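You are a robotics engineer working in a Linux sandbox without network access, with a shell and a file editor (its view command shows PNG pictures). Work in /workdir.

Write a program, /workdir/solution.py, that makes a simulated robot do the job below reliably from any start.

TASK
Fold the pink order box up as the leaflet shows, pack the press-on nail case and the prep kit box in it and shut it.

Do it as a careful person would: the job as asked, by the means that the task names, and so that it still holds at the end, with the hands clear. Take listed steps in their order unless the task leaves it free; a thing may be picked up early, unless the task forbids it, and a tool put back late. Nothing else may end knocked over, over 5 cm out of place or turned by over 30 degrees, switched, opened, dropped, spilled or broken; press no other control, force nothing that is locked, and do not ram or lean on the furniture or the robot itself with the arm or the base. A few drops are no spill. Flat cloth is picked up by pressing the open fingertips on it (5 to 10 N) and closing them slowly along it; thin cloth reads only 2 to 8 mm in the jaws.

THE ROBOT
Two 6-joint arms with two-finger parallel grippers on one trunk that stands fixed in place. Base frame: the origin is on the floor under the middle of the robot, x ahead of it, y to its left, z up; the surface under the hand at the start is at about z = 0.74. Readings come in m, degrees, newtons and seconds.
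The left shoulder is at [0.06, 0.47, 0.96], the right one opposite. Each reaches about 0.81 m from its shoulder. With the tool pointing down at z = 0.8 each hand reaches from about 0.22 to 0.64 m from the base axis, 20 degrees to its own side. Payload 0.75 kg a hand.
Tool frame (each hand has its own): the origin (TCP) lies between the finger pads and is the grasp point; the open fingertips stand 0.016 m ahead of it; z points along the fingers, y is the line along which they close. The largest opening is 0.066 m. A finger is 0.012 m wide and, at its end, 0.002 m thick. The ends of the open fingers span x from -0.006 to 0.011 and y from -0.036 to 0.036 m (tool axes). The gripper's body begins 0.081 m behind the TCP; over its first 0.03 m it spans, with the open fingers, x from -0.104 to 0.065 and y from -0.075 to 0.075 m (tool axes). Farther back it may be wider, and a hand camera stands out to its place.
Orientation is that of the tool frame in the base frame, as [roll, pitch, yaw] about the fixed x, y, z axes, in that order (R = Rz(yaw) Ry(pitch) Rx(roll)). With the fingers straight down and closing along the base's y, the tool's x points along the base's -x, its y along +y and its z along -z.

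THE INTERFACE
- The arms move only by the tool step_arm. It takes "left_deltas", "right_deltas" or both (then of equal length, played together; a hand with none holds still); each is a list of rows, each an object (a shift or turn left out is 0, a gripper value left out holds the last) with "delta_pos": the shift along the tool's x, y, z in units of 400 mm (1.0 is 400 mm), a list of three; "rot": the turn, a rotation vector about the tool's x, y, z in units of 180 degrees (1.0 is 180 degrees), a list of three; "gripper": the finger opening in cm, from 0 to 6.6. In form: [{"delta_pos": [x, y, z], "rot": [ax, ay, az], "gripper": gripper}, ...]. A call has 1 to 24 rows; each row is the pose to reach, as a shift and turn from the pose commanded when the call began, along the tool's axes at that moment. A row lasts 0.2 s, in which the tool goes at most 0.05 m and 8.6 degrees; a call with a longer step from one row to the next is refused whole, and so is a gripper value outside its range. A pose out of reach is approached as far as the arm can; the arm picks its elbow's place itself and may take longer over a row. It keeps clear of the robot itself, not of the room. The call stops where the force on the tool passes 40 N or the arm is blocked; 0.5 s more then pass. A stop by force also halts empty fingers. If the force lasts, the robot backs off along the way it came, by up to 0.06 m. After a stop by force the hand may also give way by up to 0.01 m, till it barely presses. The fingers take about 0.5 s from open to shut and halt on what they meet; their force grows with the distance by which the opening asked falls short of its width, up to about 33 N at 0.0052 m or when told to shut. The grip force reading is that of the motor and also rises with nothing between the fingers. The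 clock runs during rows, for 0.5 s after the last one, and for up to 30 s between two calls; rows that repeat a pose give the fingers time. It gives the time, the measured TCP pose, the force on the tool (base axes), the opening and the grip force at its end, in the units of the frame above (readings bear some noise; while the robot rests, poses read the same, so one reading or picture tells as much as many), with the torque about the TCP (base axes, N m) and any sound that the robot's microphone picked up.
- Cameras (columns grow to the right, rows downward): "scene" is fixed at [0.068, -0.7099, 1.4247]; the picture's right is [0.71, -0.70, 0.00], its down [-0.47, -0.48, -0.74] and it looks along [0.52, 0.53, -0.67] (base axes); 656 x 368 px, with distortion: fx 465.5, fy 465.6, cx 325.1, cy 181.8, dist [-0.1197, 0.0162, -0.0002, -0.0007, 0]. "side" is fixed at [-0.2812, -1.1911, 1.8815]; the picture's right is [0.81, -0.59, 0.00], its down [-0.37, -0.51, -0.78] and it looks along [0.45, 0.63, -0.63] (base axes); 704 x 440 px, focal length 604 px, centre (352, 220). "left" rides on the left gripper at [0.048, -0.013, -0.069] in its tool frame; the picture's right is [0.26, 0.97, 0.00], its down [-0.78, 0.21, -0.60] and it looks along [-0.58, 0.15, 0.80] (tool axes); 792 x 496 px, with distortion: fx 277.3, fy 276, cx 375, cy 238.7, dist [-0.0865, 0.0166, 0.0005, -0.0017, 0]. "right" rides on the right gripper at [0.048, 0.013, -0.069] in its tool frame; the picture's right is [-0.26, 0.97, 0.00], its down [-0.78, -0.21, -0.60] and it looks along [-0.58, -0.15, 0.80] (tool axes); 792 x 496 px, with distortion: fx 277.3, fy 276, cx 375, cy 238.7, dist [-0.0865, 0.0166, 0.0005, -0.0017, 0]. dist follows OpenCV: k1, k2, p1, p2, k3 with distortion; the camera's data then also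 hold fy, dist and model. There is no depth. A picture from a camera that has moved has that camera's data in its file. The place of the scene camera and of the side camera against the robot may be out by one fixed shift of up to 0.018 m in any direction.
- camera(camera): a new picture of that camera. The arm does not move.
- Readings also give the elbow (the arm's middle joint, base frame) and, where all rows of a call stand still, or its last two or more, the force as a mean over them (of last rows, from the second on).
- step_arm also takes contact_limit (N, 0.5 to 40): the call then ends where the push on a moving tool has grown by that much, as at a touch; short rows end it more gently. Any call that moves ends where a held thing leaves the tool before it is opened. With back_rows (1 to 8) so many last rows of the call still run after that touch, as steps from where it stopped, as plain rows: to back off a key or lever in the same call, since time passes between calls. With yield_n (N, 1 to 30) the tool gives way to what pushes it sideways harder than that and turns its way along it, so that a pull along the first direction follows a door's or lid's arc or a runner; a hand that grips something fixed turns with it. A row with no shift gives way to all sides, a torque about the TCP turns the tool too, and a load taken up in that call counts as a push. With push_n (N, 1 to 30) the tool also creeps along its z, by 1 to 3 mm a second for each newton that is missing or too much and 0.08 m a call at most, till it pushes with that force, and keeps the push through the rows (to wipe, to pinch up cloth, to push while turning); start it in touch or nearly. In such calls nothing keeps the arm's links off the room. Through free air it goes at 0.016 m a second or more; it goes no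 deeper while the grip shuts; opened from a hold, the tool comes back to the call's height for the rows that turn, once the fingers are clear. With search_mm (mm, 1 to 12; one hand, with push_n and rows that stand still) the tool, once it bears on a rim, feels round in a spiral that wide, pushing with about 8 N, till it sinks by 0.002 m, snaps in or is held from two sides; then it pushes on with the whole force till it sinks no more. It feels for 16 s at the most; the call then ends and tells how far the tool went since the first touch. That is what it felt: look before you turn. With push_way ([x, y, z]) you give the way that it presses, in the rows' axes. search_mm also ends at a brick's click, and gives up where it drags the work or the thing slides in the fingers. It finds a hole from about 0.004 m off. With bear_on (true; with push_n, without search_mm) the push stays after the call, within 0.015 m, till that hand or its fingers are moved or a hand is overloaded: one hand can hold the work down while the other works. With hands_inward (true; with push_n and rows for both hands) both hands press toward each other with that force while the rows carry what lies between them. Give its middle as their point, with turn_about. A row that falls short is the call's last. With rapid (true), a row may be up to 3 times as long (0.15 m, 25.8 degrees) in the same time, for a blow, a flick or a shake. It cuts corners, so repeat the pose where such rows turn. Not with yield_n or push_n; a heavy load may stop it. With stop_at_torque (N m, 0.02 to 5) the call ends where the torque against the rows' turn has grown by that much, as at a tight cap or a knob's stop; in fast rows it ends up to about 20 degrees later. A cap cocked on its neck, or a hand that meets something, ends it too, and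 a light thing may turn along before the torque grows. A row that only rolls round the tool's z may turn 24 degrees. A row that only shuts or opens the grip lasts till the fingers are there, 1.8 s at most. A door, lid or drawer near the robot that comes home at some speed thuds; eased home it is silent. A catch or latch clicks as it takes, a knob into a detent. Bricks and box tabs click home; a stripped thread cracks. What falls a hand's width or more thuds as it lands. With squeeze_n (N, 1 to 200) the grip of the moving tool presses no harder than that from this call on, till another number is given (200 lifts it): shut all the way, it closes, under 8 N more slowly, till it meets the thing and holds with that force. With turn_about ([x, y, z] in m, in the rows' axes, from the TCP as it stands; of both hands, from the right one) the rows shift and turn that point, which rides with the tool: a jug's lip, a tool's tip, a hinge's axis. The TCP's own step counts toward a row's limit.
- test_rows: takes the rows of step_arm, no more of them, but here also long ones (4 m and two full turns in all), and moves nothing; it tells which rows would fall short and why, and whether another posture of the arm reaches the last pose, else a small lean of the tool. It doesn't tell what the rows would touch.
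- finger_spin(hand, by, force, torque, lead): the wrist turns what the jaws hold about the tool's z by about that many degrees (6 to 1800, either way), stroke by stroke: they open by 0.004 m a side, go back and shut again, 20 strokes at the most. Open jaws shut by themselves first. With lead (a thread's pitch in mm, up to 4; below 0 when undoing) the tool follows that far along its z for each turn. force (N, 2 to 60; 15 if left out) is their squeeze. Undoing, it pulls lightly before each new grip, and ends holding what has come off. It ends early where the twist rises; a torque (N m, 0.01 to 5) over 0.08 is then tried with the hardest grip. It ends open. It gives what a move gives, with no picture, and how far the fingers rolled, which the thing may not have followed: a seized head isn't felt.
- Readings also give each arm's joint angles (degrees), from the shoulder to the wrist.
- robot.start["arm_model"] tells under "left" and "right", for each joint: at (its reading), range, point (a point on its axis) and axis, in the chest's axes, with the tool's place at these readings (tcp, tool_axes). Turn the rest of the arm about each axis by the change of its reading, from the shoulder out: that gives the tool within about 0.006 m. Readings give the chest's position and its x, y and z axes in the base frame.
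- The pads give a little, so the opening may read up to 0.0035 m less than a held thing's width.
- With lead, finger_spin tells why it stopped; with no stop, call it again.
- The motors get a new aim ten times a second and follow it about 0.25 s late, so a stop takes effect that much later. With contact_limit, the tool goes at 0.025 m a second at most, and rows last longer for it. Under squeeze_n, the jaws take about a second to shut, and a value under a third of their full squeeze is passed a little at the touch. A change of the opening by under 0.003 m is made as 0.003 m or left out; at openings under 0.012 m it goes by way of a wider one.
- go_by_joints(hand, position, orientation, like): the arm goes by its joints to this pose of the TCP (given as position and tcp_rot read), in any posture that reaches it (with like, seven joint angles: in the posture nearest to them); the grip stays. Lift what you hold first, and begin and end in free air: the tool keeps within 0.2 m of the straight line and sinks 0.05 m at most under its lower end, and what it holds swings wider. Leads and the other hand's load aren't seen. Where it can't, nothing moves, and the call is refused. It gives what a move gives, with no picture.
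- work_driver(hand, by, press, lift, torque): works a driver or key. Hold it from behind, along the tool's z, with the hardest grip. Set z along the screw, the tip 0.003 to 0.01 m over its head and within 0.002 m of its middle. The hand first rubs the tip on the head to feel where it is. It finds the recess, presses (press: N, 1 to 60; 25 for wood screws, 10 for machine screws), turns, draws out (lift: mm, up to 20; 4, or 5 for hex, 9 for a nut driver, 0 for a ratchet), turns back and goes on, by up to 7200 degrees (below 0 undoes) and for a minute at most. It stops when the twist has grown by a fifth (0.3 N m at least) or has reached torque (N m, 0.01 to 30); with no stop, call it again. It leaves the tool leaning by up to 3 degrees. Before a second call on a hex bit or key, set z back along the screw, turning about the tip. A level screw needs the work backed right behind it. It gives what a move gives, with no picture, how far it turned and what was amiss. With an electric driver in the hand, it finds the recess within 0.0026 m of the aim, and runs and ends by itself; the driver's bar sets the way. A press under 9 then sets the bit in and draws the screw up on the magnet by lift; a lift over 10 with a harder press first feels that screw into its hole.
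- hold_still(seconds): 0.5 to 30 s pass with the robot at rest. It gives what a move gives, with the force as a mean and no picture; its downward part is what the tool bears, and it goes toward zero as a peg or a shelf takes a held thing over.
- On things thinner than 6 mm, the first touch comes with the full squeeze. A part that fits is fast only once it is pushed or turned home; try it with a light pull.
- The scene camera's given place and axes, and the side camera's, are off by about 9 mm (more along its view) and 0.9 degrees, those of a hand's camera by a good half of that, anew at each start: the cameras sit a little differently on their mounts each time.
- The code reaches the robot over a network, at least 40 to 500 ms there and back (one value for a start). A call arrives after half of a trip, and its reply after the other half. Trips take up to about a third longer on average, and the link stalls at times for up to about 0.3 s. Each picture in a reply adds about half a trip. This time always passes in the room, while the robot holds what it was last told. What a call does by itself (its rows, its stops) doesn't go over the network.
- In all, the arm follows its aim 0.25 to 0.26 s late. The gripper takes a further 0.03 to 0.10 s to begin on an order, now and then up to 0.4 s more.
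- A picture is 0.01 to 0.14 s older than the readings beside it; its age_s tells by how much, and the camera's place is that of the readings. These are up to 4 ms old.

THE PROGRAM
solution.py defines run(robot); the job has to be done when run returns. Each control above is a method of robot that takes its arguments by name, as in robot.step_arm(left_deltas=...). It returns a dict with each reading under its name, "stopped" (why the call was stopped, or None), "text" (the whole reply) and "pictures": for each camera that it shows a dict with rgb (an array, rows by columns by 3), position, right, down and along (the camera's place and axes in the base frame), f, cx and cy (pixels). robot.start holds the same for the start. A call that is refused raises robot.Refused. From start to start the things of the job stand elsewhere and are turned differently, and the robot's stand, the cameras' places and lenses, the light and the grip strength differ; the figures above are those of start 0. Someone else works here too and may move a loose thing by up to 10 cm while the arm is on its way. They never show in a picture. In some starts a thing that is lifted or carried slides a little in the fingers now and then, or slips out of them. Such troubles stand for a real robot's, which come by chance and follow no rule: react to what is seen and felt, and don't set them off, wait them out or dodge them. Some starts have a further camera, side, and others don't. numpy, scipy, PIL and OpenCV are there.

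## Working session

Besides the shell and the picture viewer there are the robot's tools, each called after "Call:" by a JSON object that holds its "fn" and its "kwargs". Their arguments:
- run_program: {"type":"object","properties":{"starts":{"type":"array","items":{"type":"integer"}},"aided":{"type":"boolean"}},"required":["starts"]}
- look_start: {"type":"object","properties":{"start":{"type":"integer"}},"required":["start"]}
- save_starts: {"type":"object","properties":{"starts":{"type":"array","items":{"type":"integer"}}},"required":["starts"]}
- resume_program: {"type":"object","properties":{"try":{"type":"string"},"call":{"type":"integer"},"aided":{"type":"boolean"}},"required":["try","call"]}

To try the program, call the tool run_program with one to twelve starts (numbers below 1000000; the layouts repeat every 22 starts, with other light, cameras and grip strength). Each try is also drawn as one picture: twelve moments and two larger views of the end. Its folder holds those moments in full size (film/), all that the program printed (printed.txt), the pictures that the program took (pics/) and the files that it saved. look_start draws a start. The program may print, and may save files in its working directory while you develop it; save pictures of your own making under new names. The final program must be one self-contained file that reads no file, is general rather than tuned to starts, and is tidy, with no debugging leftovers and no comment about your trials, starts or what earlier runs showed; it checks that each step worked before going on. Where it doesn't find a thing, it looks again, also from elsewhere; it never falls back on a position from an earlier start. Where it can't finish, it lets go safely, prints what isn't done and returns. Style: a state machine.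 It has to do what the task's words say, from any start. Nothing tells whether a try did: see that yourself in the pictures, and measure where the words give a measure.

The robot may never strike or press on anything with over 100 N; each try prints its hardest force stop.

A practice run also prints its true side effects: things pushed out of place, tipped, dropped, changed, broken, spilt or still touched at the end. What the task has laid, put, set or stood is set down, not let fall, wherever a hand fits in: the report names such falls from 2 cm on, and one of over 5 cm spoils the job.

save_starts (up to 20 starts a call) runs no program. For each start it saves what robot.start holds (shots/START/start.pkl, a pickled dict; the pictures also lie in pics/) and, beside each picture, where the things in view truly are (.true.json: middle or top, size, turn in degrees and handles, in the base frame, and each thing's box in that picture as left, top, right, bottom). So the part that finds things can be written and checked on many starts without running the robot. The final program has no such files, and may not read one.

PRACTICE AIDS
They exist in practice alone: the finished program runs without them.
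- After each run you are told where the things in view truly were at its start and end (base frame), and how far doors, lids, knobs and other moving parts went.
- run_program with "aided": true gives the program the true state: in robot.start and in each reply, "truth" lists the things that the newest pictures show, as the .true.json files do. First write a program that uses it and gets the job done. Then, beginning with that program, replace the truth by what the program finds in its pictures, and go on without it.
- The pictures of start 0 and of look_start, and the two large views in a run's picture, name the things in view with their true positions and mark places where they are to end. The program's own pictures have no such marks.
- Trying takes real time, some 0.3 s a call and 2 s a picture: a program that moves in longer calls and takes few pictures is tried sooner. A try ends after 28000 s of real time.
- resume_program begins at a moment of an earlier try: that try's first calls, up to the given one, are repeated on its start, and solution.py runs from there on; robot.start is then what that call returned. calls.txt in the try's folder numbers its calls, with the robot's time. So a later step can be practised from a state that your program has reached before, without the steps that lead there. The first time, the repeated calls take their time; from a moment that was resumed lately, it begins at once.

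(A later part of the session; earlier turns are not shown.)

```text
truly, at the end (base frame, m): pink order box middle [0.322, -0.003, 0.741], turned -91.0 degrees; press-on nail case middle [0.306, 0.0, 0.751], turned -91.0 degrees; pink order box inside top [0.324, -0.003, 0.743], turned -91.0 degrees; prep kit box middle [0.357, -0.005, 0.751], turned -91.0 degrees; pink order box right back ear middle [0.385, -0.062, 0.77], turned to 87.5 degrees (shut 90.0, open 0.0); pink order box back wall middle [0.417, -0.005, 0.748], turned to 12.2 degrees (shut 90.0, open 0.0); pink order box left back ear middle [0.389, 0.053, 0.77], turned to 84.7 degrees (shut 90.0, open 0.0); pink order box right side middle [0.32, -0.09, 0.77], turned to 90.0 degrees (shut 90.0, open 0.0); pink order box inner wall middle [0.262, -0.002, 0.771], turned to 90.6 degrees (shut 90.0, open 0.0); pink order box left side middle [0.324, 0.083, 0.77], turned to 89.9 degrees (shut 90.0, open 0.0); pink order box front wall middle [0.255, -0.002, 0.77], turned to 89.5 degrees (shut 90.0, open 0.0); pink order box wall top middle [0.258, -0.002, 0.799], turned to 88.6 degrees (shut 90.0, open 0.0); pink order box right front ear middle [0.257, -0.059, 0.77], turned to 89.6 degrees (shut 90.0, open 0.0); pink order box left front ear middle [0.26, 0.056, 0.77], turned to 89.6 degrees (shut 90.0, open 0.0); pink order box lid middle [0.505, -0.007, 0.767], turned to -0.0 degrees (shut 90.0, open 0.0); pink order box right lid wing middle [0.501, -0.088, 0.788], turned to 93.9 degrees (shut 90.0, open 0.0)
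truly, parts that move: pink order box left side turns from 90 (shut) to 0 (open) degrees: -0 at the start, -0 to 151.4 on the way, 89.9 at the end; pink order box left front ear turns from 90 (shut) to 0 (open) degrees: -0 at the start, -46.5 to 145.1 on the way, 89.6 at the end; pink order box left back ear turns from 90 (shut) to 0 (open) degrees: 0 at the start, -46.5 to 144.9 on the way, 84.7 at the end; pink order box front wall turns from 90 (shut) to 0 (open) degrees: -0 at the start, -0 to 90.4 on the way, 89.5 at the end; pink order box wall top turns from 90 (shut) to 0 (open) degrees: -0 at the start, -0.1 to 98.2 on the way, 88.6 at the end; pink order box inner wall turns from 90 (shut) to 0 (open) degrees: -0 at the start, -0 to 109.2 on the way, 90.6 at the end; pink order box back wall turns from 90 (shut) to 0 (open) degrees: -0 at the start, -1.5 to 90.4 on the way, 12.2 at the end; pink order box right side turns from 90 (shut) to 0 (open) degrees: -0 at the start, -0 to 150.3 on the way, 90 at the end
SAB 1 0
Setback while trying to pack the nail case and the prep kit box: the left arm cannot reach its place
Setback while backing off: the left arm cannot reach its place
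Setback while trying to pack the nail case and the prep kit box: the left arm cannot reach its place
Setback while backing off: the left arm cannot reach its place
Setback while trying to pack the nail case and the prep kit box: the left arm cannot reach its place
Setback while backing off: the left arm cannot reach its place
Setback while trying to pack the nail case and the prep kit box: the left arm cannot reach its place
Setback while backing off: the left arm cannot reach its place
Setback while trying to pack the nail case and the prep kit box: the left arm cannot reach its place
Setback while backing off: the left arm cannot reach its place
Setback while trying to pack the nail case and the prep kit box: the left arm cannot reach its place
Setback while backing off: the left arm cannot reach its place
Setback while trying to pack the nail case and the prep kit box: the left arm cannot reach its place

start 104: the program ran to its end; ended at 325 s after 154 calls; force stops 0; side effects: none; picture: runs/065_start104/film.png
truly, at the start (base frame, m): pink order box middle [0.321, -0.055, 0.741], turned -88.0 degrees; press-on nail case middle [0.287, 0.24, 0.754], turned -87.0 degrees; pink order box inside top [0.323, -0.055, 0.743], turned -88.0 degrees; prep kit box middle [0.361, 0.24, 0.754], turned -95.0 degrees; order board middle [0.325, 0.24, 0.743], turned -90.0 degrees; pink order box front wall middle [0.226, -0.058, 0.741], turned to -0.0 degrees (shut 90.0, open 0.0); pink order box wall top middle [0.194, -0.059, 0.741], turned to -0.0 degrees (shut 90.0, open 0.0); pink order box left side middle [0.317, 0.06, 0.741], turned to -0.0 degrees (shut 90.0, open 0.0); pink order box left front ear middle [0.225, 0.057, 0.741],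 turned to -0.0 degrees (shut 90.0, open 0.0); pink order box inner wall middle [0.162, -0.06, 0.741], turned to -0.0 degrees (shut 90.0, open 0.0); pink order box left back ear middle [0.41, 0.063, 0.741], turned to 0.0 degrees (shut 90.0, open 0.0); pink order box back wall middle [0.416, -0.052, 0.741], turned to -0.0 degrees (shut 90.0, open 0.0); pink order box right side middle [0.325, -0.17, 0.741], turned to -0.0 degrees (shut 90.0, open 0.0); pink order box right front ear middle [0.232, -0.173, 0.741], turned to -0.0 degrees (shut 90.0, open 0.0); pink order box left lid wing middle [0.506, 0.054, 0.741], turned to 0.0 degrees (shut 90.0, open 0.0); pink order box right back ear middle [0.417, -0.167, 0.741], turned to 0.0 degrees (shut 90.0, open 0.0)
truly, at the end (base frame, m): pink order box middle [0.321, -0.055, 0.741], turned -88.0 degrees; press-on nail case middle [0.428, 0.446, 0.748], turned -90.0 degrees; pink order box inside top [0.323, -0.055, 0.743], turned -88.0 degrees; prep kit box middle [0.499, 0.443, 0.748], turned -90.0 degrees; order board middle [0.324, 0.253, 0.743], turned -90.0 degrees; pink order box right side middle [0.325, -0.17, 0.741], turned to -0.0 degrees (shut 90.0, open 0.0); pink order box right front ear middle [0.232, -0.173, 0.741], turned to -0.0 degrees (shut 90.0, open 0.0); pink order box right back ear middle [0.417, -0.167, 0.741], turned to 0.0 degrees (shut 90.0, open 0.0); pink order box front wall middle [0.226, -0.058, 0.741], turned to -0.0 degrees (shut 90.0, open 0.0); pink order box wall top middle [0.194, -0.059, 0.741], turned to -0.0 degrees (shut 90.0, open 0.0); pink order box inner wall middle [0.162, -0.06, 0.741], turned to -0.0 degrees (shut 90.0, open 0.0); pink order box back wall middle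 [0.416, -0.052, 0.741], turned to -0.0 degrees (shut 90.0, open 0.0); pink order box right lid wing middle [0.512, -0.152, 0.741], turned to 0.0 degrees (shut 90.0, open 0.0); pink order box left side middle [0.317, 0.06, 0.741], turned to -0.0 degrees (shut 90.0, open 0.0); pink order box lid middle [0.506, -0.049, 0.741], turned to -0.0 degrees (shut 90.0, open 0.0); pink order box left back ear middle [0.41, 0.063, 0.741], turned to 0.0 degrees (shut 90.0, open 0.0)
truly, parts that move: pink order box front wall turns from 90 (shut) to 0 (open) degrees: -0 at the start, -0 to -0 on the way, -0 at the end; pink order box wall top turns from 90 (shut) to 0 (open) degrees: -0 at the start, -0 to -0 on the way, -0 at the end; pink order box left side turns from 90 (shut) to 0 (open) degrees: -0 at the start, -0 to -0 on the way, -0 at the end; pink order box left front ear turns from 90 (shut) to 0 (open) degrees: -0 at the start, -0 to -0 on the way, -0 at the end; pink order box inner wall turns from 90 (shut) to 0 (open) degrees: -0 at the start, -0 to -0 on the way, -0 at the end; pink order box left back ear turns from 90 (shut) to 0 (open) degrees: 0 at the start, 0 to 0 on the way, 0 at the end; pink order box back wall turns from 90 (shut) to 0 (open) degrees: -0 at the start, -0 to -0 on the way, -0 at the end; pink order box right side turns from 90 (shut) to 0 (open) degrees: -0 at the start, -0 to -0 on the way, -0 at the end
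SAB 2 3
Stopped: too many tries. Not done: slide the board aside; slide the blank between the arms; fold the sides up; fold the ears in; fold the front wall up; fold the inner wall down and lock it; fold

start 107: the program ran to its end; ended at 970 s after 364 calls; force stops 1, the hardest at 40 N; side effects: order board was pushed out of place; picture: runs/065_start107/film.png
truly, at the start (base frame, m): pink order box middle [0.343, -0.155, 0.741], turned -86.0 degrees; press-on nail case middle [0.287, 0.14, 0.754], turned -87.0 degrees; pink order box inside top [0.344, -0.155, 0.743], turned -86.0 degrees; prep kit box middle [0.361, 0.14, 0.754], turned -95.0 degrees; order board middle [0.325, 0.14, 0.743], turned -90.0 degrees; pink order box right side middle [0.351, -0.27, 0.741], turned to -0.0 degrees (shut 90.0, open 0.0); pink order box back wall middle [0.438, -0.148, 0.741], turned to -0.0 degrees (shut 90.0, open 0.0); pink order box right back ear middle [0.443, -0.263, 0.741], turned to 0.0 degrees (shut 90.0, open 0.0); pink order box right front ear middle [0.259, -0.276, 0.741], turned to -0.0 degrees (shut 90.0, open 0.0); pink order box front wall middle [0.248, -0.162, 0.741], turned to -0.0 degrees (shut 90.0, open 0.0); pink order box lid middle [0.527, -0.142, 0.741], turned to -0.0 degrees (shut 90.0, open 0.0); pink order box right lid wing middle [0.538, -0.244, 0.741], turned to 0.0 degrees (shut 90.0, open 0.0); pink order box left back ear middle [0.427, -0.034, 0.741], turned to 0.0 degrees (shut 90.0, open 0.0); pink order box left side middle [0.334, -0.04, 0.741], turned to -0.0 degrees (shut 90.0, open 0.0); pink order box wall top middle [0.216, -0.164, 0.741], turned to -0.0 degrees (shut 90.0, open 0.0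); pink order box inner wall middle [0.185, -0.166, 0.741], turned to -0.0 degrees (shut 90.0, open 0.0)
truly, at the end (base frame, m): pink order box middle [0.322, -0.003, 0.741], turned -91.0 degrees; press-on nail case middle [0.307, 0.0, 0.751], turned -91.0 degrees; pink order box inside top [0.323, -0.003, 0.743], turned -91.0 degrees; prep kit box middle [0.354, -0.004, 0.751], turned -90.0 degrees; pink order box right back ear middle [0.386, -0.06, 0.77], turned to 87.1 degrees (shut 90.0, open 0.0); pink order box left back ear middle [0.388, 0.054, 0.77], turned to 85.1 degrees (shut 90.0, open 0.0); pink order box back wall middle [0.416, -0.004, 0.748], turned to 12.9 degrees (shut 90.0, open 0.0); pink order box left side middle [0.323, 0.084, 0.77], turned to 90.0 degrees (shut 90.0, open 0.0); pink order box right side middle [0.321, -0.089, 0.77], turned to 90.0 degrees (shut 90.0, open 0.0); pink order box wall top middle [0.258, -0.002, 0.799], turned to 88.1 degrees (shut 90.0, open 0.0); pink order box inner wall middle [0.262, -0.002, 0.771], turned to 91.1 degrees (shut 90.0, open 0.0); pink order box front wall middle [0.255, -0.002, 0.77], turned to 89.5 degrees (shut 90.0, open 0.0); pink order box left front ear middle [0.259, 0.055, 0.77], turned to 89.6 degrees (shut 90.0, open 0.0); pink order box right front ear middle [0.258, -0.059, 0.77], turned to 89.6 degrees (shut 90.0, open 0.0); pink order box lid middle [0.504, -0.005, 0.768], turned to -0.0 degrees (shut 90.0, open 0.0); pink order box left lid wing middle [0.503, 0.076, 0.789], turned to 95.0 degrees (shut 90.0, open 0.0)
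truly, parts that move: pink order box right side turns from 90 (shut) to 0 (open) degrees: -0 at the start, -0 to 151.8 on the way, 90 at the end; pink order box back wall turns from 90 (shut) to 0 (open) degrees: -0 at the start, -2.5 to 90.4 on the way, 12.9 at the end; pink order box right back ear turns from 90 (shut) to 0 (open) degrees: 0 at the start, -48.1 to 149.4 on the way, 87.1 at the end; pink order box right front ear turns from 90 (shut) to 0 (open) degrees: -0 at the start, -48.1 to 149.6 on the way, 89.6 at the end; pink order box front wall turns from 90 (shut) to 0 (open) degrees: -0 at the start, -0 to 90.5 on the way, 89.5 at the end; pink order box lid turns from 90 (shut) to 0 (open) degrees: -0 at the start, -0.1 to 11.3 on the way, -0 at the end; pink order box right lid wing turns from 90 (shut) to 0 (open) degrees: 0 at the start, 0 to 157.2 on the way, 94.3 at the end; pink order box left back ear turns from 90 (shut) to 0 (open) degrees: 0 at the start, -49.3 to 146 on the way, 85.1 at the end
SAB 1 2
Setback while trying to fold the sides up: stopped in row 10 (left hand): the force on the tool passed its limit at 40 N (the readings are from after the stop);
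Setback while trying to pack the nail case and the prep kit box: SAB drop
Setback while trying to pack the nail case and the prep kit box: the left arm cannot reach its place
Setback while trying to pack the nail case and the prep kit box: the left arm cannot reach its place
Setback while backing off: the left arm cannot reach its place
Setback while trying to pack the nail case and the prep kit box: the left arm cannot reach its place
Setback while backing off: the left arm cannot reach its place
Setback while trying to pack the nail case and the prep kit box: the left arm cannot reach its place
Setback while backing off: the left arm cannot reach its place
Setback while trying to pack the nail case and the prep kit box: the left arm cannot reach its place

start 109: the program ran to its end; ended at 1135 s after 444 calls; force stops 1, the hardest at 40 N; side effects: none; picture: runs/065_start109/film.png
truly, at the start (base frame, m): pink order box middle [0.353, -0.16, 0.741], turned -98.0 degrees; press-on nail case middle [0.287, 0.14, 0.754], turned -87.0 degrees; pink order box inside top [0.354, -0.16, 0.743], turned -98.0 degrees; prep kit box middle [0.361, 0.14, 0.754], turned -95.0 degrees; order board middle [0.325, 0.14, 0.743], turned -90.0 degrees; pink order box back wall middle [0.447, -0.172, 0.741], turned to -0.0 degrees (shut 90.0, open 0.0); pink order box right side middle [0.337, -0.274, 0.741], turned to -0.0 degrees (shut 90.0, open 0.0); pink order box right back ear middle [0.429, -0.286, 0.741], turned to 0.0 degrees (shut 90.0, open 0.0); pink order box front wall middle [0.258, -0.147, 0.741], turned to -0.0 degrees (shut 90.0, open 0.0); pink order box right front ear middle [0.245, -0.261, 0.741], turned to -0.0 degrees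 (shut 90.0, open 0.0); pink order box left side middle [0.368, -0.046, 0.741], turned to -0.0 degrees (shut 90.0, open 0.0); pink order box wall top middle [0.227, -0.143, 0.741], turned to -0.0 degrees (shut 90.0, open 0.0); pink order box left back ear middle [0.46, -0.058, 0.741], turned to 0.0 degrees (shut 90.0, open 0.0); pink order box lid middle [0.536, -0.184, 0.741], turned to -0.0 degrees (shut 90.0, open 0.0); pink order box right lid wing middle [0.525, -0.287, 0.741], turned to 0.0 degrees (shut 90.0, open 0.0); pink order box inner wall middle [0.195, -0.138, 0.741], turned to -0.0 degrees (shut 90.0, open 0.0)
truly, at the end (base frame, m): pink order box middle [0.303, -0.108, 0.741], turned 180.0 degrees; press-on nail case middle [0.305, -0.092, 0.751], turned -179.0 degrees; pink order box inside top [0.303, -0.11, 0.743], turned 180.0 degrees; prep kit box middle [0.303, -0.14, 0.751], turned -179.0 degrees; pink order box wall top middle [0.303, -0.045, 0.799], turned to 81.5 degrees (shut 90.0, open 0.0); pink order box front wall middle [0.303, -0.041, 0.77], turned to 89.6 degrees (shut 90.0, open 0.0); pink order box back wall middle [0.302, -0.176, 0.77], turned to 87.8 degrees (shut 90.0, open 0.0); pink order box lid flap middle [0.303, -0.053, 0.776], turned to 88.2 degrees (shut 90.0, open 0.0); pink order box inner wall middle [0.303, -0.048, 0.771], turned to 97.7 degrees (shut 90.0, open 0.0); pink order box left front ear middle [0.36, -0.045, 0.77], turned to 89.6 degrees (shut 90.0, open 0.0); pink order box left back ear middle [0.359, -0.172, 0.77], turned to 89.5 degrees (shut 90.0, open 0.0); pink order box right front ear middle [0.246, -0.044, 0.77], turned to 89.6 degrees (shut 90.0, open 0.0); pink order box right back ear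 middle [0.245, -0.171, 0.77], turned to 89.5 degrees (shut 90.0, open 0.0); pink order box lid middle [0.302, -0.115, 0.799], turned to 91.6 degrees (shut 90.0, open 0.0); order board middle [0.323, 0.148, 0.743], turned -90.0 degrees; pink order box left lid wing middle [0.383, -0.112, 0.778], turned to 93.9 degrees (shut 90.0, open 0.0)
truly, parts that move: pink order box back wall turns from 90 (shut) to 0 (open) degrees: -0 at the start, -1.6 to 90.5 on the way, 87.8 at the end; pink order box right side turns from 90 (shut) to 0 (open) degrees: -0 at the start, -0 to 150 on the way, 89.9 at the end; pink order box right back ear turns from 90 (shut) to 0 (open) degrees: 0 at the start, -41.2 to 149 on the way, 89.5 at the end; pink order box front wall turns from 90 (shut) to 0 (open) degrees: -0 at the start, -0.3 to 90.5 on the way, 89.6 at the end; pink order box right front ear turns from 90 (shut) to 0 (open) degrees: -0 at the start, -41.3 to 149.3 on the way, 89.6 at the end; pink order box left side turns from 90 (shut) to 0 (open) degrees: -0 at the start, -0 to 151.6 on the way, 90 at the end; pink order box wall top turns from 90 (shut) to 0 (open) degrees: -0 at the start, -0.1 to 98.2 on the way, 81.5 at the end; pink order box left back ear turns from 90 (shut) to 0 (open) degrees: 0 at the start, -47.5 to 146.1 on the way, 89.5 at the end
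SAB 0 1
Setback while trying to fold the inner wall down and lock it: stopped in row 2 (left hand): the force on the tool passed its limit at 40 N (the readings are fro
Setback while trying to pack the nail case and the prep kit box: the prep kit box is no longer where it was
Setback while trying to pack the nail case and the prep kit box: the left arm cannot reach its place
Setback while backing off: the left arm cannot reach its place
The box is folded, packed and shut.

start 110: the program ran to its end; ended at 1412 s after 522 calls; force stops 0; side effects: order nails was dropped, not set down; press-on nail case was let fall 7 cm into its place; picture: runs/065_start110/film.png
truly, at the start (base frame, m): pink order box middle [0.44, -0.261, 0.741], turned -95.0 degrees; press-on nail case middle [0.387, 0.04, 0.754], turned -87.0 degrees; pink order box inside top [0.442, -0.261, 0.743], turned -95.0 degrees; prep kit box middle [0.461, 0.04, 0.754], turned -95.0 degrees; order board middle [0.425, 0.04, 0.743], turned -90.0 degrees; pink order box left front ear middle [0.357, -0.138, 0.741], turned to -0.0 degrees (shut 90.0, open 0.0); pink order box left side middle [0.45, -0.146, 0.741], turned to -0.0 degrees (shut 90.0, open 0.0); pink order box right front ear middle [0.338, -0.367, 0.741], turned to -0.0 degrees (shut 90.0, open 0.0); pink order box front wall middle [0.345, -0.253, 0.741], turned to -0.0 degrees (shut 90.0, open 0.0); pink order box right side middle [0.43, -0.375, 0.741], turned to -0.0 degrees (shut 90.0, open 0.0); pink order box wall top middle [0.313, -0.25, 0.741], turned to -0.0 degrees (shut 90.0, open 0.0); pink order box inner wall middle [0.282, -0.247, 0.741], turned to -0.0 degrees (shut 90.0, open 0.0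); pink order box left back ear middle [0.542, -0.154, 0.741], turned to 0.0 degrees (shut 90.0, open 0.0); pink order box right back ear middle [0.522, -0.383, 0.741], turned to 0.0 degrees (shut 90.0, open 0.0); pink order box back wall middle [0.535, -0.269, 0.741], turned to -0.0 degrees (shut 90.0, open 0.0); pink order box left lid wing middle [0.636, -0.174, 0.741], turned to 0.0 degrees (shut 90.0, open 0.0)
truly, at the end (base frame, m): pink order box middle [0.307, -0.107, 0.741], turned 179.0 degrees; press-on nail case middle [0.303, -0.088, 0.751], turned 177.0 degrees; pink order box inside top [0.307, -0.109, 0.743], turned 179.0 degrees; prep kit box middle [0.306, -0.14, 0.751], turned 177.0 degrees; pink order box wall top middle [0.308, -0.044, 0.799], turned to 86.4 degrees (shut 90.0, open 0.0); pink order box front wall middle [0.308, -0.04, 0.77], turned to 89.5 degrees (shut 90.0, open 0.0); pink order box lid flap middle [0.308, -0.052, 0.776], turned to 88.1 degrees (shut 90.0, open 0.0); pink order box back wall middle [0.306, -0.175, 0.77], turned to 87.7 degrees (shut 90.0, open 0.0); pink order box inner wall middle [0.308, -0.047, 0.771], turned to 92.9 degrees (shut 90.0, open 0.0); pink order box left front ear middle [0.365, -0.045, 0.77], turned to 89.6 degrees (shut 90.0, open 0.0); pink order box left back ear middle [0.363, -0.172, 0.77], turned to 89.5 degrees (shut 90.0, open 0.0); pink order box right back ear middle [0.249, -0.17, 0.77], turned to 89.5 degrees (shut 90.0, open 0.0); pink order box lid middle [0.307, -0.114, 0.799], turned to 91.7 degrees (shut 90.0, open 0.0); order board middle [0.428, 0.059, 0.743], turned -91.0 degrees; pink order box left lid wing middle [0.389, -0.112, 0.778], turned to 90.1 degrees (shut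 90.0, open 0.0); pink order box right lid wing middle [0.224, -0.11, 0.778], turned to 89.1 degrees (shut 90.0, open 0.0)
truly, parts that move: pink order box left front ear turns from 90 (shut) to 0 (open) degrees: -0 at the start, -47.4 to 145.1 on the way, 89.6 at the end; pink order box left side turns from 90 (shut) to 0 (open) degrees: -0 at the start, -0 to 151.6 on the way, 89.8 at the end; pink order box right front ear turns from 90 (shut) to 0 (open) degrees: -0 at the start, -44.9 to 150.1 on the way, 89.6 at the end; pink order box front wall turns from 90 (shut) to 0 (open) degrees: -0 at the start, -1.2 to 90.4 on the way, 89.5 at the end; pink order box right side turns from 90 (shut) to 0 (open) degrees: -0 at the start, -0 to 150.9 on the way, 89.9 at the end; pink order box wall top turns from 90 (shut) to 0 (open) degrees: -0 at the start, -0.2 to 98 on the way, 86.4 at the end; pink order box inner wall turns from 90 (shut) to 0 (open) degrees: -0 at the start, -0 to 109.7 on the way, 92.9 at the end; pink order box left back ear turns from 90 (shut) to 0 (open) degrees: 0 at the start, -47.4 to 145.2 on the way, 89.5 at the end
SAB 2 3
Setback while trying to slide the board aside: the board is not to be seen
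Setback while trying to pack the nail case and the prep kit box: SAB drop
Setback while trying to pack the nail case and the prep kit box: the left arm cannot reach its place
Setback while backing off: the left arm cannot reach its place
The box is folded, packed and shut.

start 118: the program ran to its end; ended at 1157 s after 454 calls; force stops 1, the hardest at 40 N; side effects: none; picture: runs/065_start118/film.png
truly, at the start (base frame, m): pink order box middle [0.37, -0.149, 0.741], turned -89.0 degrees; press-on nail case middle [0.287, 0.14, 0.754], turned -87.0 degrees; pink order box inside top [0.372, -0.149, 0.743], turned -89.0 degrees; prep kit box middle [0.361, 0.14, 0.754], turned -95.0 degrees; order board middle [0.325, 0.14, 0.743], turned -90.0 degrees; pink order box right side middle [0.373, -0.265, 0.741], turned to -0.0 degrees (shut 90.0, open 0.0); pink order box front wall middle [0.275, -0.152, 0.741], turned to -0.0 degrees (shut 90.0, open 0.0); pink order box right front ear middle [0.28, -0.267, 0.741], turned to -0.0 degrees (shut 90.0, open 0.0); pink order box back wall middle [0.465, -0.147, 0.741], turned to -0.0 degrees (shut 90.0, open 0.0); pink order box right back ear middle [0.465, -0.262, 0.741], turned to 0.0 degrees (shut 90.0, open 0.0); pink order box left side middle [0.367, -0.034, 0.741], turned to -0.0 degrees (shut 90.0, open 0.0); pink order box wall top middle [0.243, -0.152, 0.741], turned to -0.0 degrees (shut 90.0, open 0.0); pink order box left front ear middle [0.275, -0.037, 0.741], turned to -0.0 degrees (shut 90.0, open 0.0); pink order box left back ear middle [0.46, -0.032, 0.741], turned to 0.0 degrees (shut 90.0, open 0.0); pink order box inner wall middle [0.212, -0.153, 0.741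], turned to -0.0 degrees (shut 90.0, open 0.0); pink order box lid middle [0.555, -0.145, 0.741], turned to -0.0 degrees (shut 90.0, open 0.0)
truly, at the end (base frame, m): pink order box middle [0.308, -0.111, 0.741], turned 180.0 degrees; press-on nail case middle [0.312, -0.092, 0.751], turned -180.0 degrees; pink order box inside top [0.308, -0.112, 0.743], turned 180.0 degrees; prep kit box middle [0.307, -0.147, 0.751], turned -179.0 degrees; pink order box wall top middle [0.308, -0.047, 0.799], turned to 89.0 degrees (shut 90.0, open 0.0); pink order box back wall middle [0.307, -0.178, 0.77], turned to 87.7 degrees (shut 90.0, open 0.0); pink order box front wall middle [0.308, -0.044, 0.77], turned to 89.5 degrees (shut 90.0, open 0.0); pink order box lid flap middle [0.308, -0.055, 0.776], turned to 87.0 degrees (shut 90.0, open 0.0); pink order box inner wall middle [0.308, -0.05, 0.77], turned to 91.5 degrees (shut 90.0, open 0.0); pink order box right back ear middle [0.25, -0.174, 0.77], turned to 89.5 degrees (shut 90.0, open 0.0); pink order box left back ear middle [0.364, -0.174, 0.77], turned to 89.5 degrees (shut 90.0, open 0.0); pink order box right front ear middle [0.251, -0.047, 0.77], turned to 89.6 degrees (shut 90.0, open 0.0); pink order box left front ear middle [0.365, -0.048, 0.77], turned to 89.6 degrees (shut 90.0, open 0.0); pink order box lid middle [0.308, -0.118, 0.799], turned to 91.6 degrees (shut 90.0, open 0.0); order board middle [0.325, 0.156, 0.743], turned -91.0 degrees; pink order box right lid wing middle [0.226, -0.114, 0.778], turned to 90.1 degrees (shut 90.0, open 0.0)
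truly, parts that move: pink order box right side turns from 90 (shut) to 0 (open) degrees: -0 at the start, -0 to 151 on the way, 90 at the end; pink order box front wall turns from 90 (shut) to 0 (open) degrees: -0 at the start, -0.8 to 90.5 on the way, 89.5 at the end; pink order box right front ear turns from 90 (shut) to 0 (open) degrees: -0 at the start, -45.1 to 148.8 on the way, 89.6 at the end; pink order box back wall turns from 90 (shut) to 0 (open) degrees: -0 at the start, -1.8 to 90.5 on the way, 87.7 at the end; pink order box right back ear turns from 90 (shut) to 0 (open) degrees: 0 at the start, -45.1 to 149.5 on the way, 89.5 at the end; pink order box left side turns from 90 (shut) to 0 (open) degrees: -0 at the start, -0 to 151.5 on the way, 90.2 at the end; pink order box wall top turns from 90 (shut) to 0 (open) degrees: -0 at the start, -0.1 to 98.4 on the way, 89 at the end; pink order box left front ear turns from 90 (shut) to 0 (open) degrees: -0 at the start, -47 to 146 on the way, 89.6 at the end
SAB 2 0
Setback while trying to fold the sides up: stopped in row 10 (right hand): the force on the tool passed its limit at 40 N (the readings are from after the stop)
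Setback while trying to shut the lid: the box cannot be made out
Setback while trying to shut the lid: the box cannot be made out
The box is folded, packed and shut.

start 120: the program ran to its end; ended at 1248 s after 413 calls; force stops 0; side effects: none; picture: runs/065_start120/film.png
truly, at the start (base frame, m): pink order box middle [0.344, -0.152, 0.741], turned -89.0 degrees; press-on nail case middle [0.287, 0.14, 0.754], turned -87.0 degrees; pink order box inside top [0.346, -0.152, 0.743], turned -89.0 degrees; prep kit box middle [0.361, 0.14, 0.754], turned -95.0 degrees; order board middle [0.325, 0.14, 0.743], turned -90.0 degrees; pink order box left side middle [0.342, -0.037, 0.741], turned to -0.0 degrees (shut 90.0, open 0.0); pink order box right side middle [0.346, -0.267, 0.741], turned to -0.0 degrees (shut 90.0, open 0.0); pink order box left back ear middle [0.435, -0.036, 0.741], turned to 0.0 degrees (shut 90.0, open 0.0); pink order box left front ear middle [0.25, -0.039, 0.741], turned to -0.0 degrees (shut 90.0, open 0.0); pink order box right back ear middle [0.438, -0.266, 0.741], turned to 0.0 degrees (shut 90.0, open 0.0); pink order box back wall middle [0.439, -0.151, 0.741], turned to -0.0 degrees (shut 90.0, open 0.0); pink order box right front ear middle [0.253, -0.269, 0.741], turned to -0.0 degrees (shut 90.0, open 0.0); pink order box front wall middle [0.249, -0.154, 0.741], turned to -0.0 degrees (shut 90.0, open 0.0); pink order box wall top middle [0.217, -0.154, 0.741], turned to -0.0 degrees (shut 90.0, open 0.0); pink order box inner wall middle [0.185, -0.155, 0.741], turned to -0.0 degrees (shut 90.0, open 0.0); pink order box right lid wing middle [0.534, -0.252, 0.741], turned to 0.0 degrees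 (shut 90.0, open 0.0)
truly, at the end (base frame, m): pink order box middle [0.3, -0.116, 0.741], turned 179.0 degrees; press-on nail case middle [0.299, -0.099, 0.751], turned 179.0 degrees; pink order box inside top [0.3, -0.118, 0.743], turned 179.0 degrees; prep kit box middle [0.299, -0.153, 0.751], turned 179.0 degrees; pink order box wall top middle [0.301, -0.053, 0.799], turned to 87.1 degrees (shut 90.0, open 0.0); pink order box front wall middle [0.301, -0.049, 0.77], turned to 89.5 degrees (shut 90.0, open 0.0); pink order box back wall middle [0.299, -0.184, 0.77], turned to 87.7 degrees (shut 90.0, open 0.0); pink order box lid flap middle [0.301, -0.061, 0.776], turned to 88.0 degrees (shut 90.0, open 0.0); pink order box inner wall middle [0.301, -0.057, 0.771], turned to 92.2 degrees (shut 90.0, open 0.0); pink order box right front ear middle [0.244, -0.052, 0.77], turned to 89.6 degrees (shut 90.0, open 0.0); pink order box left front ear middle [0.358, -0.054, 0.77], turned to 89.6 degrees (shut 90.0, open 0.0); pink order box left back ear middle [0.356, -0.181, 0.77], turned to 89.5 degrees (shut 90.0, open 0.0); pink order box right back ear middle [0.242, -0.179, 0.77], turned to 89.5 degrees (shut 90.0, open 0.0); pink order box lid middle [0.3, -0.123, 0.799], turned to 91.7 degrees (shut 90.0, open 0.0); order board middle [0.326, 0.156, 0.743], turned -90.0 degrees; pink order box left lid wing middle [0.381, -0.122, 0.778], turned to 91.1 degrees (shut 90.0, open 0.0)
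truly, parts that move: pink order box left side turns from 90 (shut) to 0 (open) degrees: -0 at the start, -0 to 152.1 on the way, 90 at the end; pink order box right side turns from 90 (shut) to 0 (open) degrees: -0 at the start, -0 to 151.6 on the way, 90 at the end; pink order box left back ear turns from 90 (shut) to 0 (open) degrees: 0 at the start, -49.2 to 146.3 on the way, 89.5 at the end; pink order box left front ear turns from 90 (shut) to 0 (open) degrees: -0 at the start, -49.3 to 144.8 on the way, 89.6 at the end; pink order box right back ear turns from 90 (shut) to 0 (open) degrees: 0 at the start, -47.4 to 149.9 on the way, 89.5 at the end; pink order box back wall turns from 90 (shut) to 0 (open) degrees: -0 at the start, -1.4 to 90.5 on the way, 87.7 at the end; pink order box right front ear turns from 90 (shut) to 0 (open) degrees: -0 at the start, -47.5 to 149.5 on the way, 89.6 at the end; pink order box front wall turns from 90 (shut) to 0 (open) degrees: -0 at the start, -0.6 to 90.4 on the way, 89.5 at the end
SAB 1 2
Setback while trying to pack the nail case and the prep kit box: SAB drop
The box is folded, packed and shut.
```

```bash
cd /workdir; ls; wc -l src/*; ls dev; ls -d runs/* 2>/dev/null | tail -15
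```

```text
dev
pics
runs
shots
solution.py
src
start0
v.png
v2.png
  193 src/a_model.py
  360 src/b_vision.py
   67 src/c_things.py
  339 src/d_arms.py
  785 src/e_job.py
  131 src/z_dev.py
 1875 total
__pycache__
an1.py
an2.py
an3.py
an4.py
an5.py
an6.py
an7.py
an8.py
an9.py
blank.py
build.py
cal.py
cam.py
cl.py
dry.py
dry2.py
ev.py
ev2.py
ev3.py
ev4.py
fing.py
g2.py
geo.py
geo_fit.py
h_lift.py
h_sab.py
h_top.py
lib.py
mk.py
mont.py
o1.py
o10.py
o11.py
o12.py
o13.py
o14.py
o15.py
o2.py
o3.py
o4.py
o5.py
o6.py
o7.py
o8.py
o9.py
p1.py
rig.py
s1.py
s2.py
src_064
steps.py
t1.py
t2.py
t3.py
t4.py
t5.py
t6.py
t7.py
true_poses.npy
vis.py
vs.py
runs/064_start18
runs/064_start2
runs/064_start20
runs/064_start3
runs/064_start7
runs/064_start9
runs/065_start100
runs/065_start104
runs/065_start107
runs/065_start109
runs/065_start110
runs/065_start118
runs/065_start120
runs/065_start18
runs/065_start7
```

```bash
cd /workdir; cat src/a_model.py src/c_things.py
```

```text
"""Fold the pink order box, pack the nail case and the prep kit in it, and shut it.

Lengths are in mm, angles in degrees (joint angles in radians), forces in N.
Poses are 4 x 4 matrices. The table frame is the robot's base frame, moved up to the table top.
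The box frame lies under the middle of the box's floor: u toward the lid, v to the left, z up.
"""
import copy
import re
from collections import Counter, namedtuple
from enum import Enum

import cv2
import numpy as np
from scipy.optimize import least_squares
from scipy.spatial.transform import Rotation

LEFT, RIGHT = 1, -1
NAME = {LEFT: "left", RIGHT: "right"}
TABLE_TOP = np.array([0.0, 0.0, 740.0])
X, Y, Z = np.eye(3)


class Setback(Exception):
    """A step did not go as planned; it may be tried again after a new look."""


class GiveUp(Exception):
    """The job cannot be finished."""


# ---------------------------------------------------------------- geometry

def sin(angle):
    return np.sin(np.radians(angle))


def cos(angle):
    return np.cos(np.radians(angle))


def wrap(angle, period=360):
    return (angle + period / 2) % period - period / 2


def unit(vector):
    vector = np.asarray(vector, float)
    return vector / (np.linalg.norm(vector, axis=-1, keepdims=True) + 1e-12)


def rotation(vector):
    return cv2.Rodrigues(np.array(vector, float))[0]


def rotvec(matrix):
    return Rotation.from_matrix(matrix).as_rotvec()


def about(axis, angle):
    return rotation(axis * np.radians(angle))


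def pose(turn=np.eye(3), place=(0, 0, 0)):
    result = np.eye(4)
    result[:3, :3], result[:3, 3] = turn, place
    return result


def shift(x=0.0, y=0.0, z=0.0):
    return pose(place=(x, y, z))


def flat_pose(x, y, yaw):
    return pose(about(Z, yaw), (x, y, 0))


def yaw_of(frame):
    return np.degrees(np.arctan2(frame[1, 0], frame[0, 0]))


def pivot(turn, centre):
    return pose(turn, centre - turn @ centre)


def inverse(frame):
    return pose(frame[:3, :3].T, -frame[:3, :3].T @ frame[:3, 3])


def apply(frame, points):
    return np.asarray(points, float) @ frame[:3, :3].T + frame[:3, 3]


def between(first, last, part):
    turn = first[:3, :3] @ rotation(rotvec(first[:3, :3].T @ last[:3, :3]) * part)
    return pose(turn, first[:3, 3] + (last - first)[:3, 3] * part)


def offset(first, last):
    """Shift and rotation vector that lead from one pose to another."""
    return np.r_[(last - first)[:3, 3], rotvec(last[:3, :3] @ first[:3, :3].T)]


def apart(first, last):
    change = offset(first, last)
    return np.linalg.norm(change[:3]), np.degrees(np.linalg.norm(change[3:]))


# ---------------------------------------------------------------- the card

HALF_CARD = 1.25
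Panel = namedtuple("Panel", "parent hinge cuts corners")


def die_cut():
    """The panels of the flat blank. A hinge runs so that a turn about it folds the panel in."""
    def mirror(line):
        return [(u, -v) for u, v in line]

    def across(parent, u, half, cuts=(), corners=()):
        way = np.sign(u)
        return Panel(parent, [(u, way * half), (u, -way * half)],
                     list(cuts) + [mirror(cut) for cut in cuts], list(corners) + mirror(corners))

    panels = {
        "floor": Panel(None, [], [], [(u, v) for u in (-66.7, 66.7) for v in (-86.5, 86.5)]),
        "front wall": across("floor", -66.7, 86.5, [[(-66.7, 89), (-123.6, 89)]]),
        "wall top": across("front wall", -123.6, 84.5, corners=[(-130.3, 84.3)]),
        "inner wall": across("wall top", -130.3, 84.3, [[(-130.3, 84.3), (-186, 82), (-186, 65)],
                                                        [(-189, 64), (-189, 33)], [(-186, 32), (-186, 0)]]),
        "back wall": across("floor", 66.7, 86.5, [[(66.7, 87.5), (123.7, 87.5)]]),
        "lid": across("back wall", 123.7, 82, corners=[(246.9, 82)]),
        "flap": across("lid", 246.9, 76, [[(246.9, 76), (294.5, 66), (294.5, 0)]]),
    }
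    ear = [(63.3, 142.3), (104, 142.3), (122.7, 132.8), (122.7, 90.5), (63.3, 90.5)]
    wing = [(134, 94), (140, 102), (158, 117.5), (184, 131), (222, 131), (238, 83)]
    left = {
        "side": ("floor", [(-63.3, 86.5), (63.3, 86.5)], [(-63.3, 144), (63.3, 144)]),
        "front ear": ("side", [(-63.3, 90.5), (-63.3, 142.3)], [(-u, v) for u, v in ear]),
        "back ear": ("side", [(63.3, 142.3), (63.3, 90.5)], ear),
        "wing": ("lid", [(131.5, 82), (238, 82)], wing),
    }
    for name, (parent, hinge, cut) in left.items():
        prefix = parent == "side"
        panels["left " + name] = Panel("left " * prefix + parent, hinge, [cut], [])
        panels["right " + name] = Panel("right " * prefix + parent, mirror(hinge)[::-1], [mirror(cut)], [])
    return panels


PANELS = die_cut()
HINGES = [name for name in PANELS if name != "floor"]


def on_card(points):
    """Points of the flat blank, in the card's middle plane."""
    return np.c_[np.array(points, float), np.full(len(points), HALF_CARD)]


HINGE_LINES = {name: on_card(PANELS[name].hinge) for name in HINGES}


def panel_frames(angles):
    """For each panel, the motion from its place in the flat blank to its folded place."""
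    frames = {"floor": np.eye(4)}
    for name in HINGES:
        frames[name] = frames[PANELS[name].parent]
        if angles.get(name):
            start, end = HINGE_LINES[name]
            frames[name] = frames[name] @ pivot(about(unit(end - start), angles[name]), start)
    return frames


def card_point(angles, panel, u, v, inward=0.0):
    """Where a point of the flat blank lies in the box frame once the hinges stand at these angles."""
    return apply(panel_frames(angles)[panel], (u, v, HALF_CARD + inward))


class Box:
    """What is known of the box: its place in the table frame and the angle of each hinge."""

    def __init__(self, place):
        self.place = place
        self.angles = dict.fromkeys(HINGES, 0.0)

    def changed(self, angles=(), place=None):
        other = copy.deepcopy(self)
        other.angles.update(angles)
        other.place = self.place if place is None else place
        return other

    def frames(self):
        return self.place @ np.array(list(panel_frames(self.angles).values()))

    def point(self, panel, u, v):
        return card_point(self.angles, panel, u, v)


# ---------------------------------------------------------------- seeing the loose things

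Kind = namedtuple("Kind", "name width length height top margin feature pattern grain threshold")


def case_pattern(x, y):
    """Ten crimson nails, shorter toward the ends of their row, on a lilac strip."""
    along = (x + 7) / (10.8 - 0.06 * np.abs(y))
    half_width = 4.2 * np.sqrt(np.clip(np.minimum(1 - np.maximum(along, 0) ** 1.6, 6 * (along + 1)), 0, 1))
    nails = (np.abs(wrap(y - 5.1, 10.2)) < half_width) & (np.abs(y) < 51)
    return nails + 0.25 * ((np.abs(x + 7) < 16.5) & (np.abs(y) < 52))


def kit_pattern(x, y):
    return 1.0 * ((np.abs(x) < 21) & (np.abs(y) < 45))


def board_pattern(x, y):
    """A bright rim inside a dark one."""
    outside = np.maximum(np.abs(x) - 77, np.abs(y) - 82)
    return -np.sign(outside) * np.clip(1.3 - np.abs(outside) / 8, 0, 1)


def local_contrast(view):
    brightness = np.log(np.maximum(view.light, 35))
    return np.clip(brightness - cv2.GaussianBlur(brightness, (0, 0), 6), -0.06, 0.06)


CASE = Kind("nail case", 52, 112, 15, 19, 0, lambda view: np.clip(view.pink, 0, 4), case_pattern, 0.4, 0.6)
KIT = Kind("prep kit box", 42, 90, 16, 20, 8, lambda view: np.clip(-view.pink, -0.2, 1.2), kit_pattern, 0.2, 0.6)
BOARD = Kind("board", 160, 170, 6, 6, 8, local_contrast, board_pattern, 0.01, 0.3)


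def likeness(image, pattern, grain):
    """Correlation of the pattern with each window of the image; contrast below the grain counts for little."""
    pattern = (pattern - pattern.mean()) / pattern.std() / pattern.size
    window = np.full_like(pattern, 1 / pattern.size)
    mean, square = (cv2.matchTemplate(layer, window, cv2.TM_CCORR) for layer in (image, image * image))
    return cv2.matchTemplate(image, pattern, cv2.TM_CCORR) / np.sqrt(np.maximum(square - mean ** 2, 0) + grain ** 2)


def match_thing(view, feature, kind, near, reach, cell, yaws):
    half = np.array([kind.width, kind.length]) / 2 + kind.margin
    x, y = np.meshgrid(*[np.arange(-int(size / cell) - 1 / 3, int(size / cell) + 0.5, 1 / 3) * cell for size in half])
    pattern = cv2.resize(kind.pattern(x, y).astype(np.float32), None, fx=1 / 3, fy=1 / 3, interpolation=cv2.INTER_AREA)
    grid = Grid(near, np.linalg.norm(half) + reach, cell)
    plan = view.plan(feature, grid, kind.top)
    matches = []
    for yaw in yaws:
        turned = cv2.warpAffine(plan, cv2.getRotationMatrix2D((grid.middle, grid.middle), float(yaw), 1), grid.shape)
        score, move = grid.peak(likeness(turned, pattern, kind.grain))
        matches.append((score, flat_pose(*near[:2], yaw) @ shift(*move)))
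    return max(matches, key=lambda match: match[0])


def find_thing(views, kind, near, reach):
    """The pose on the table of a thing that lies within reach of a point, or None."""
    matches = []
    for view in views:
        feature = kind.feature(view)
        _, rough = match_thing(view, feature, kind, near, reach, 2.5, np.arange(-90, 90, 4))
        yaws = yaw_of(rough) + np.add.outer([0, 180], np.arange(-4, 4.1, 1)).ravel()
        matches.append(match_thing(view, feature, kind, rough[:3, 3], 12, 1.0, yaws))
    score, place = max(matches, key=lambda match: match[0])
    return place if score > kind.threshold else None
```

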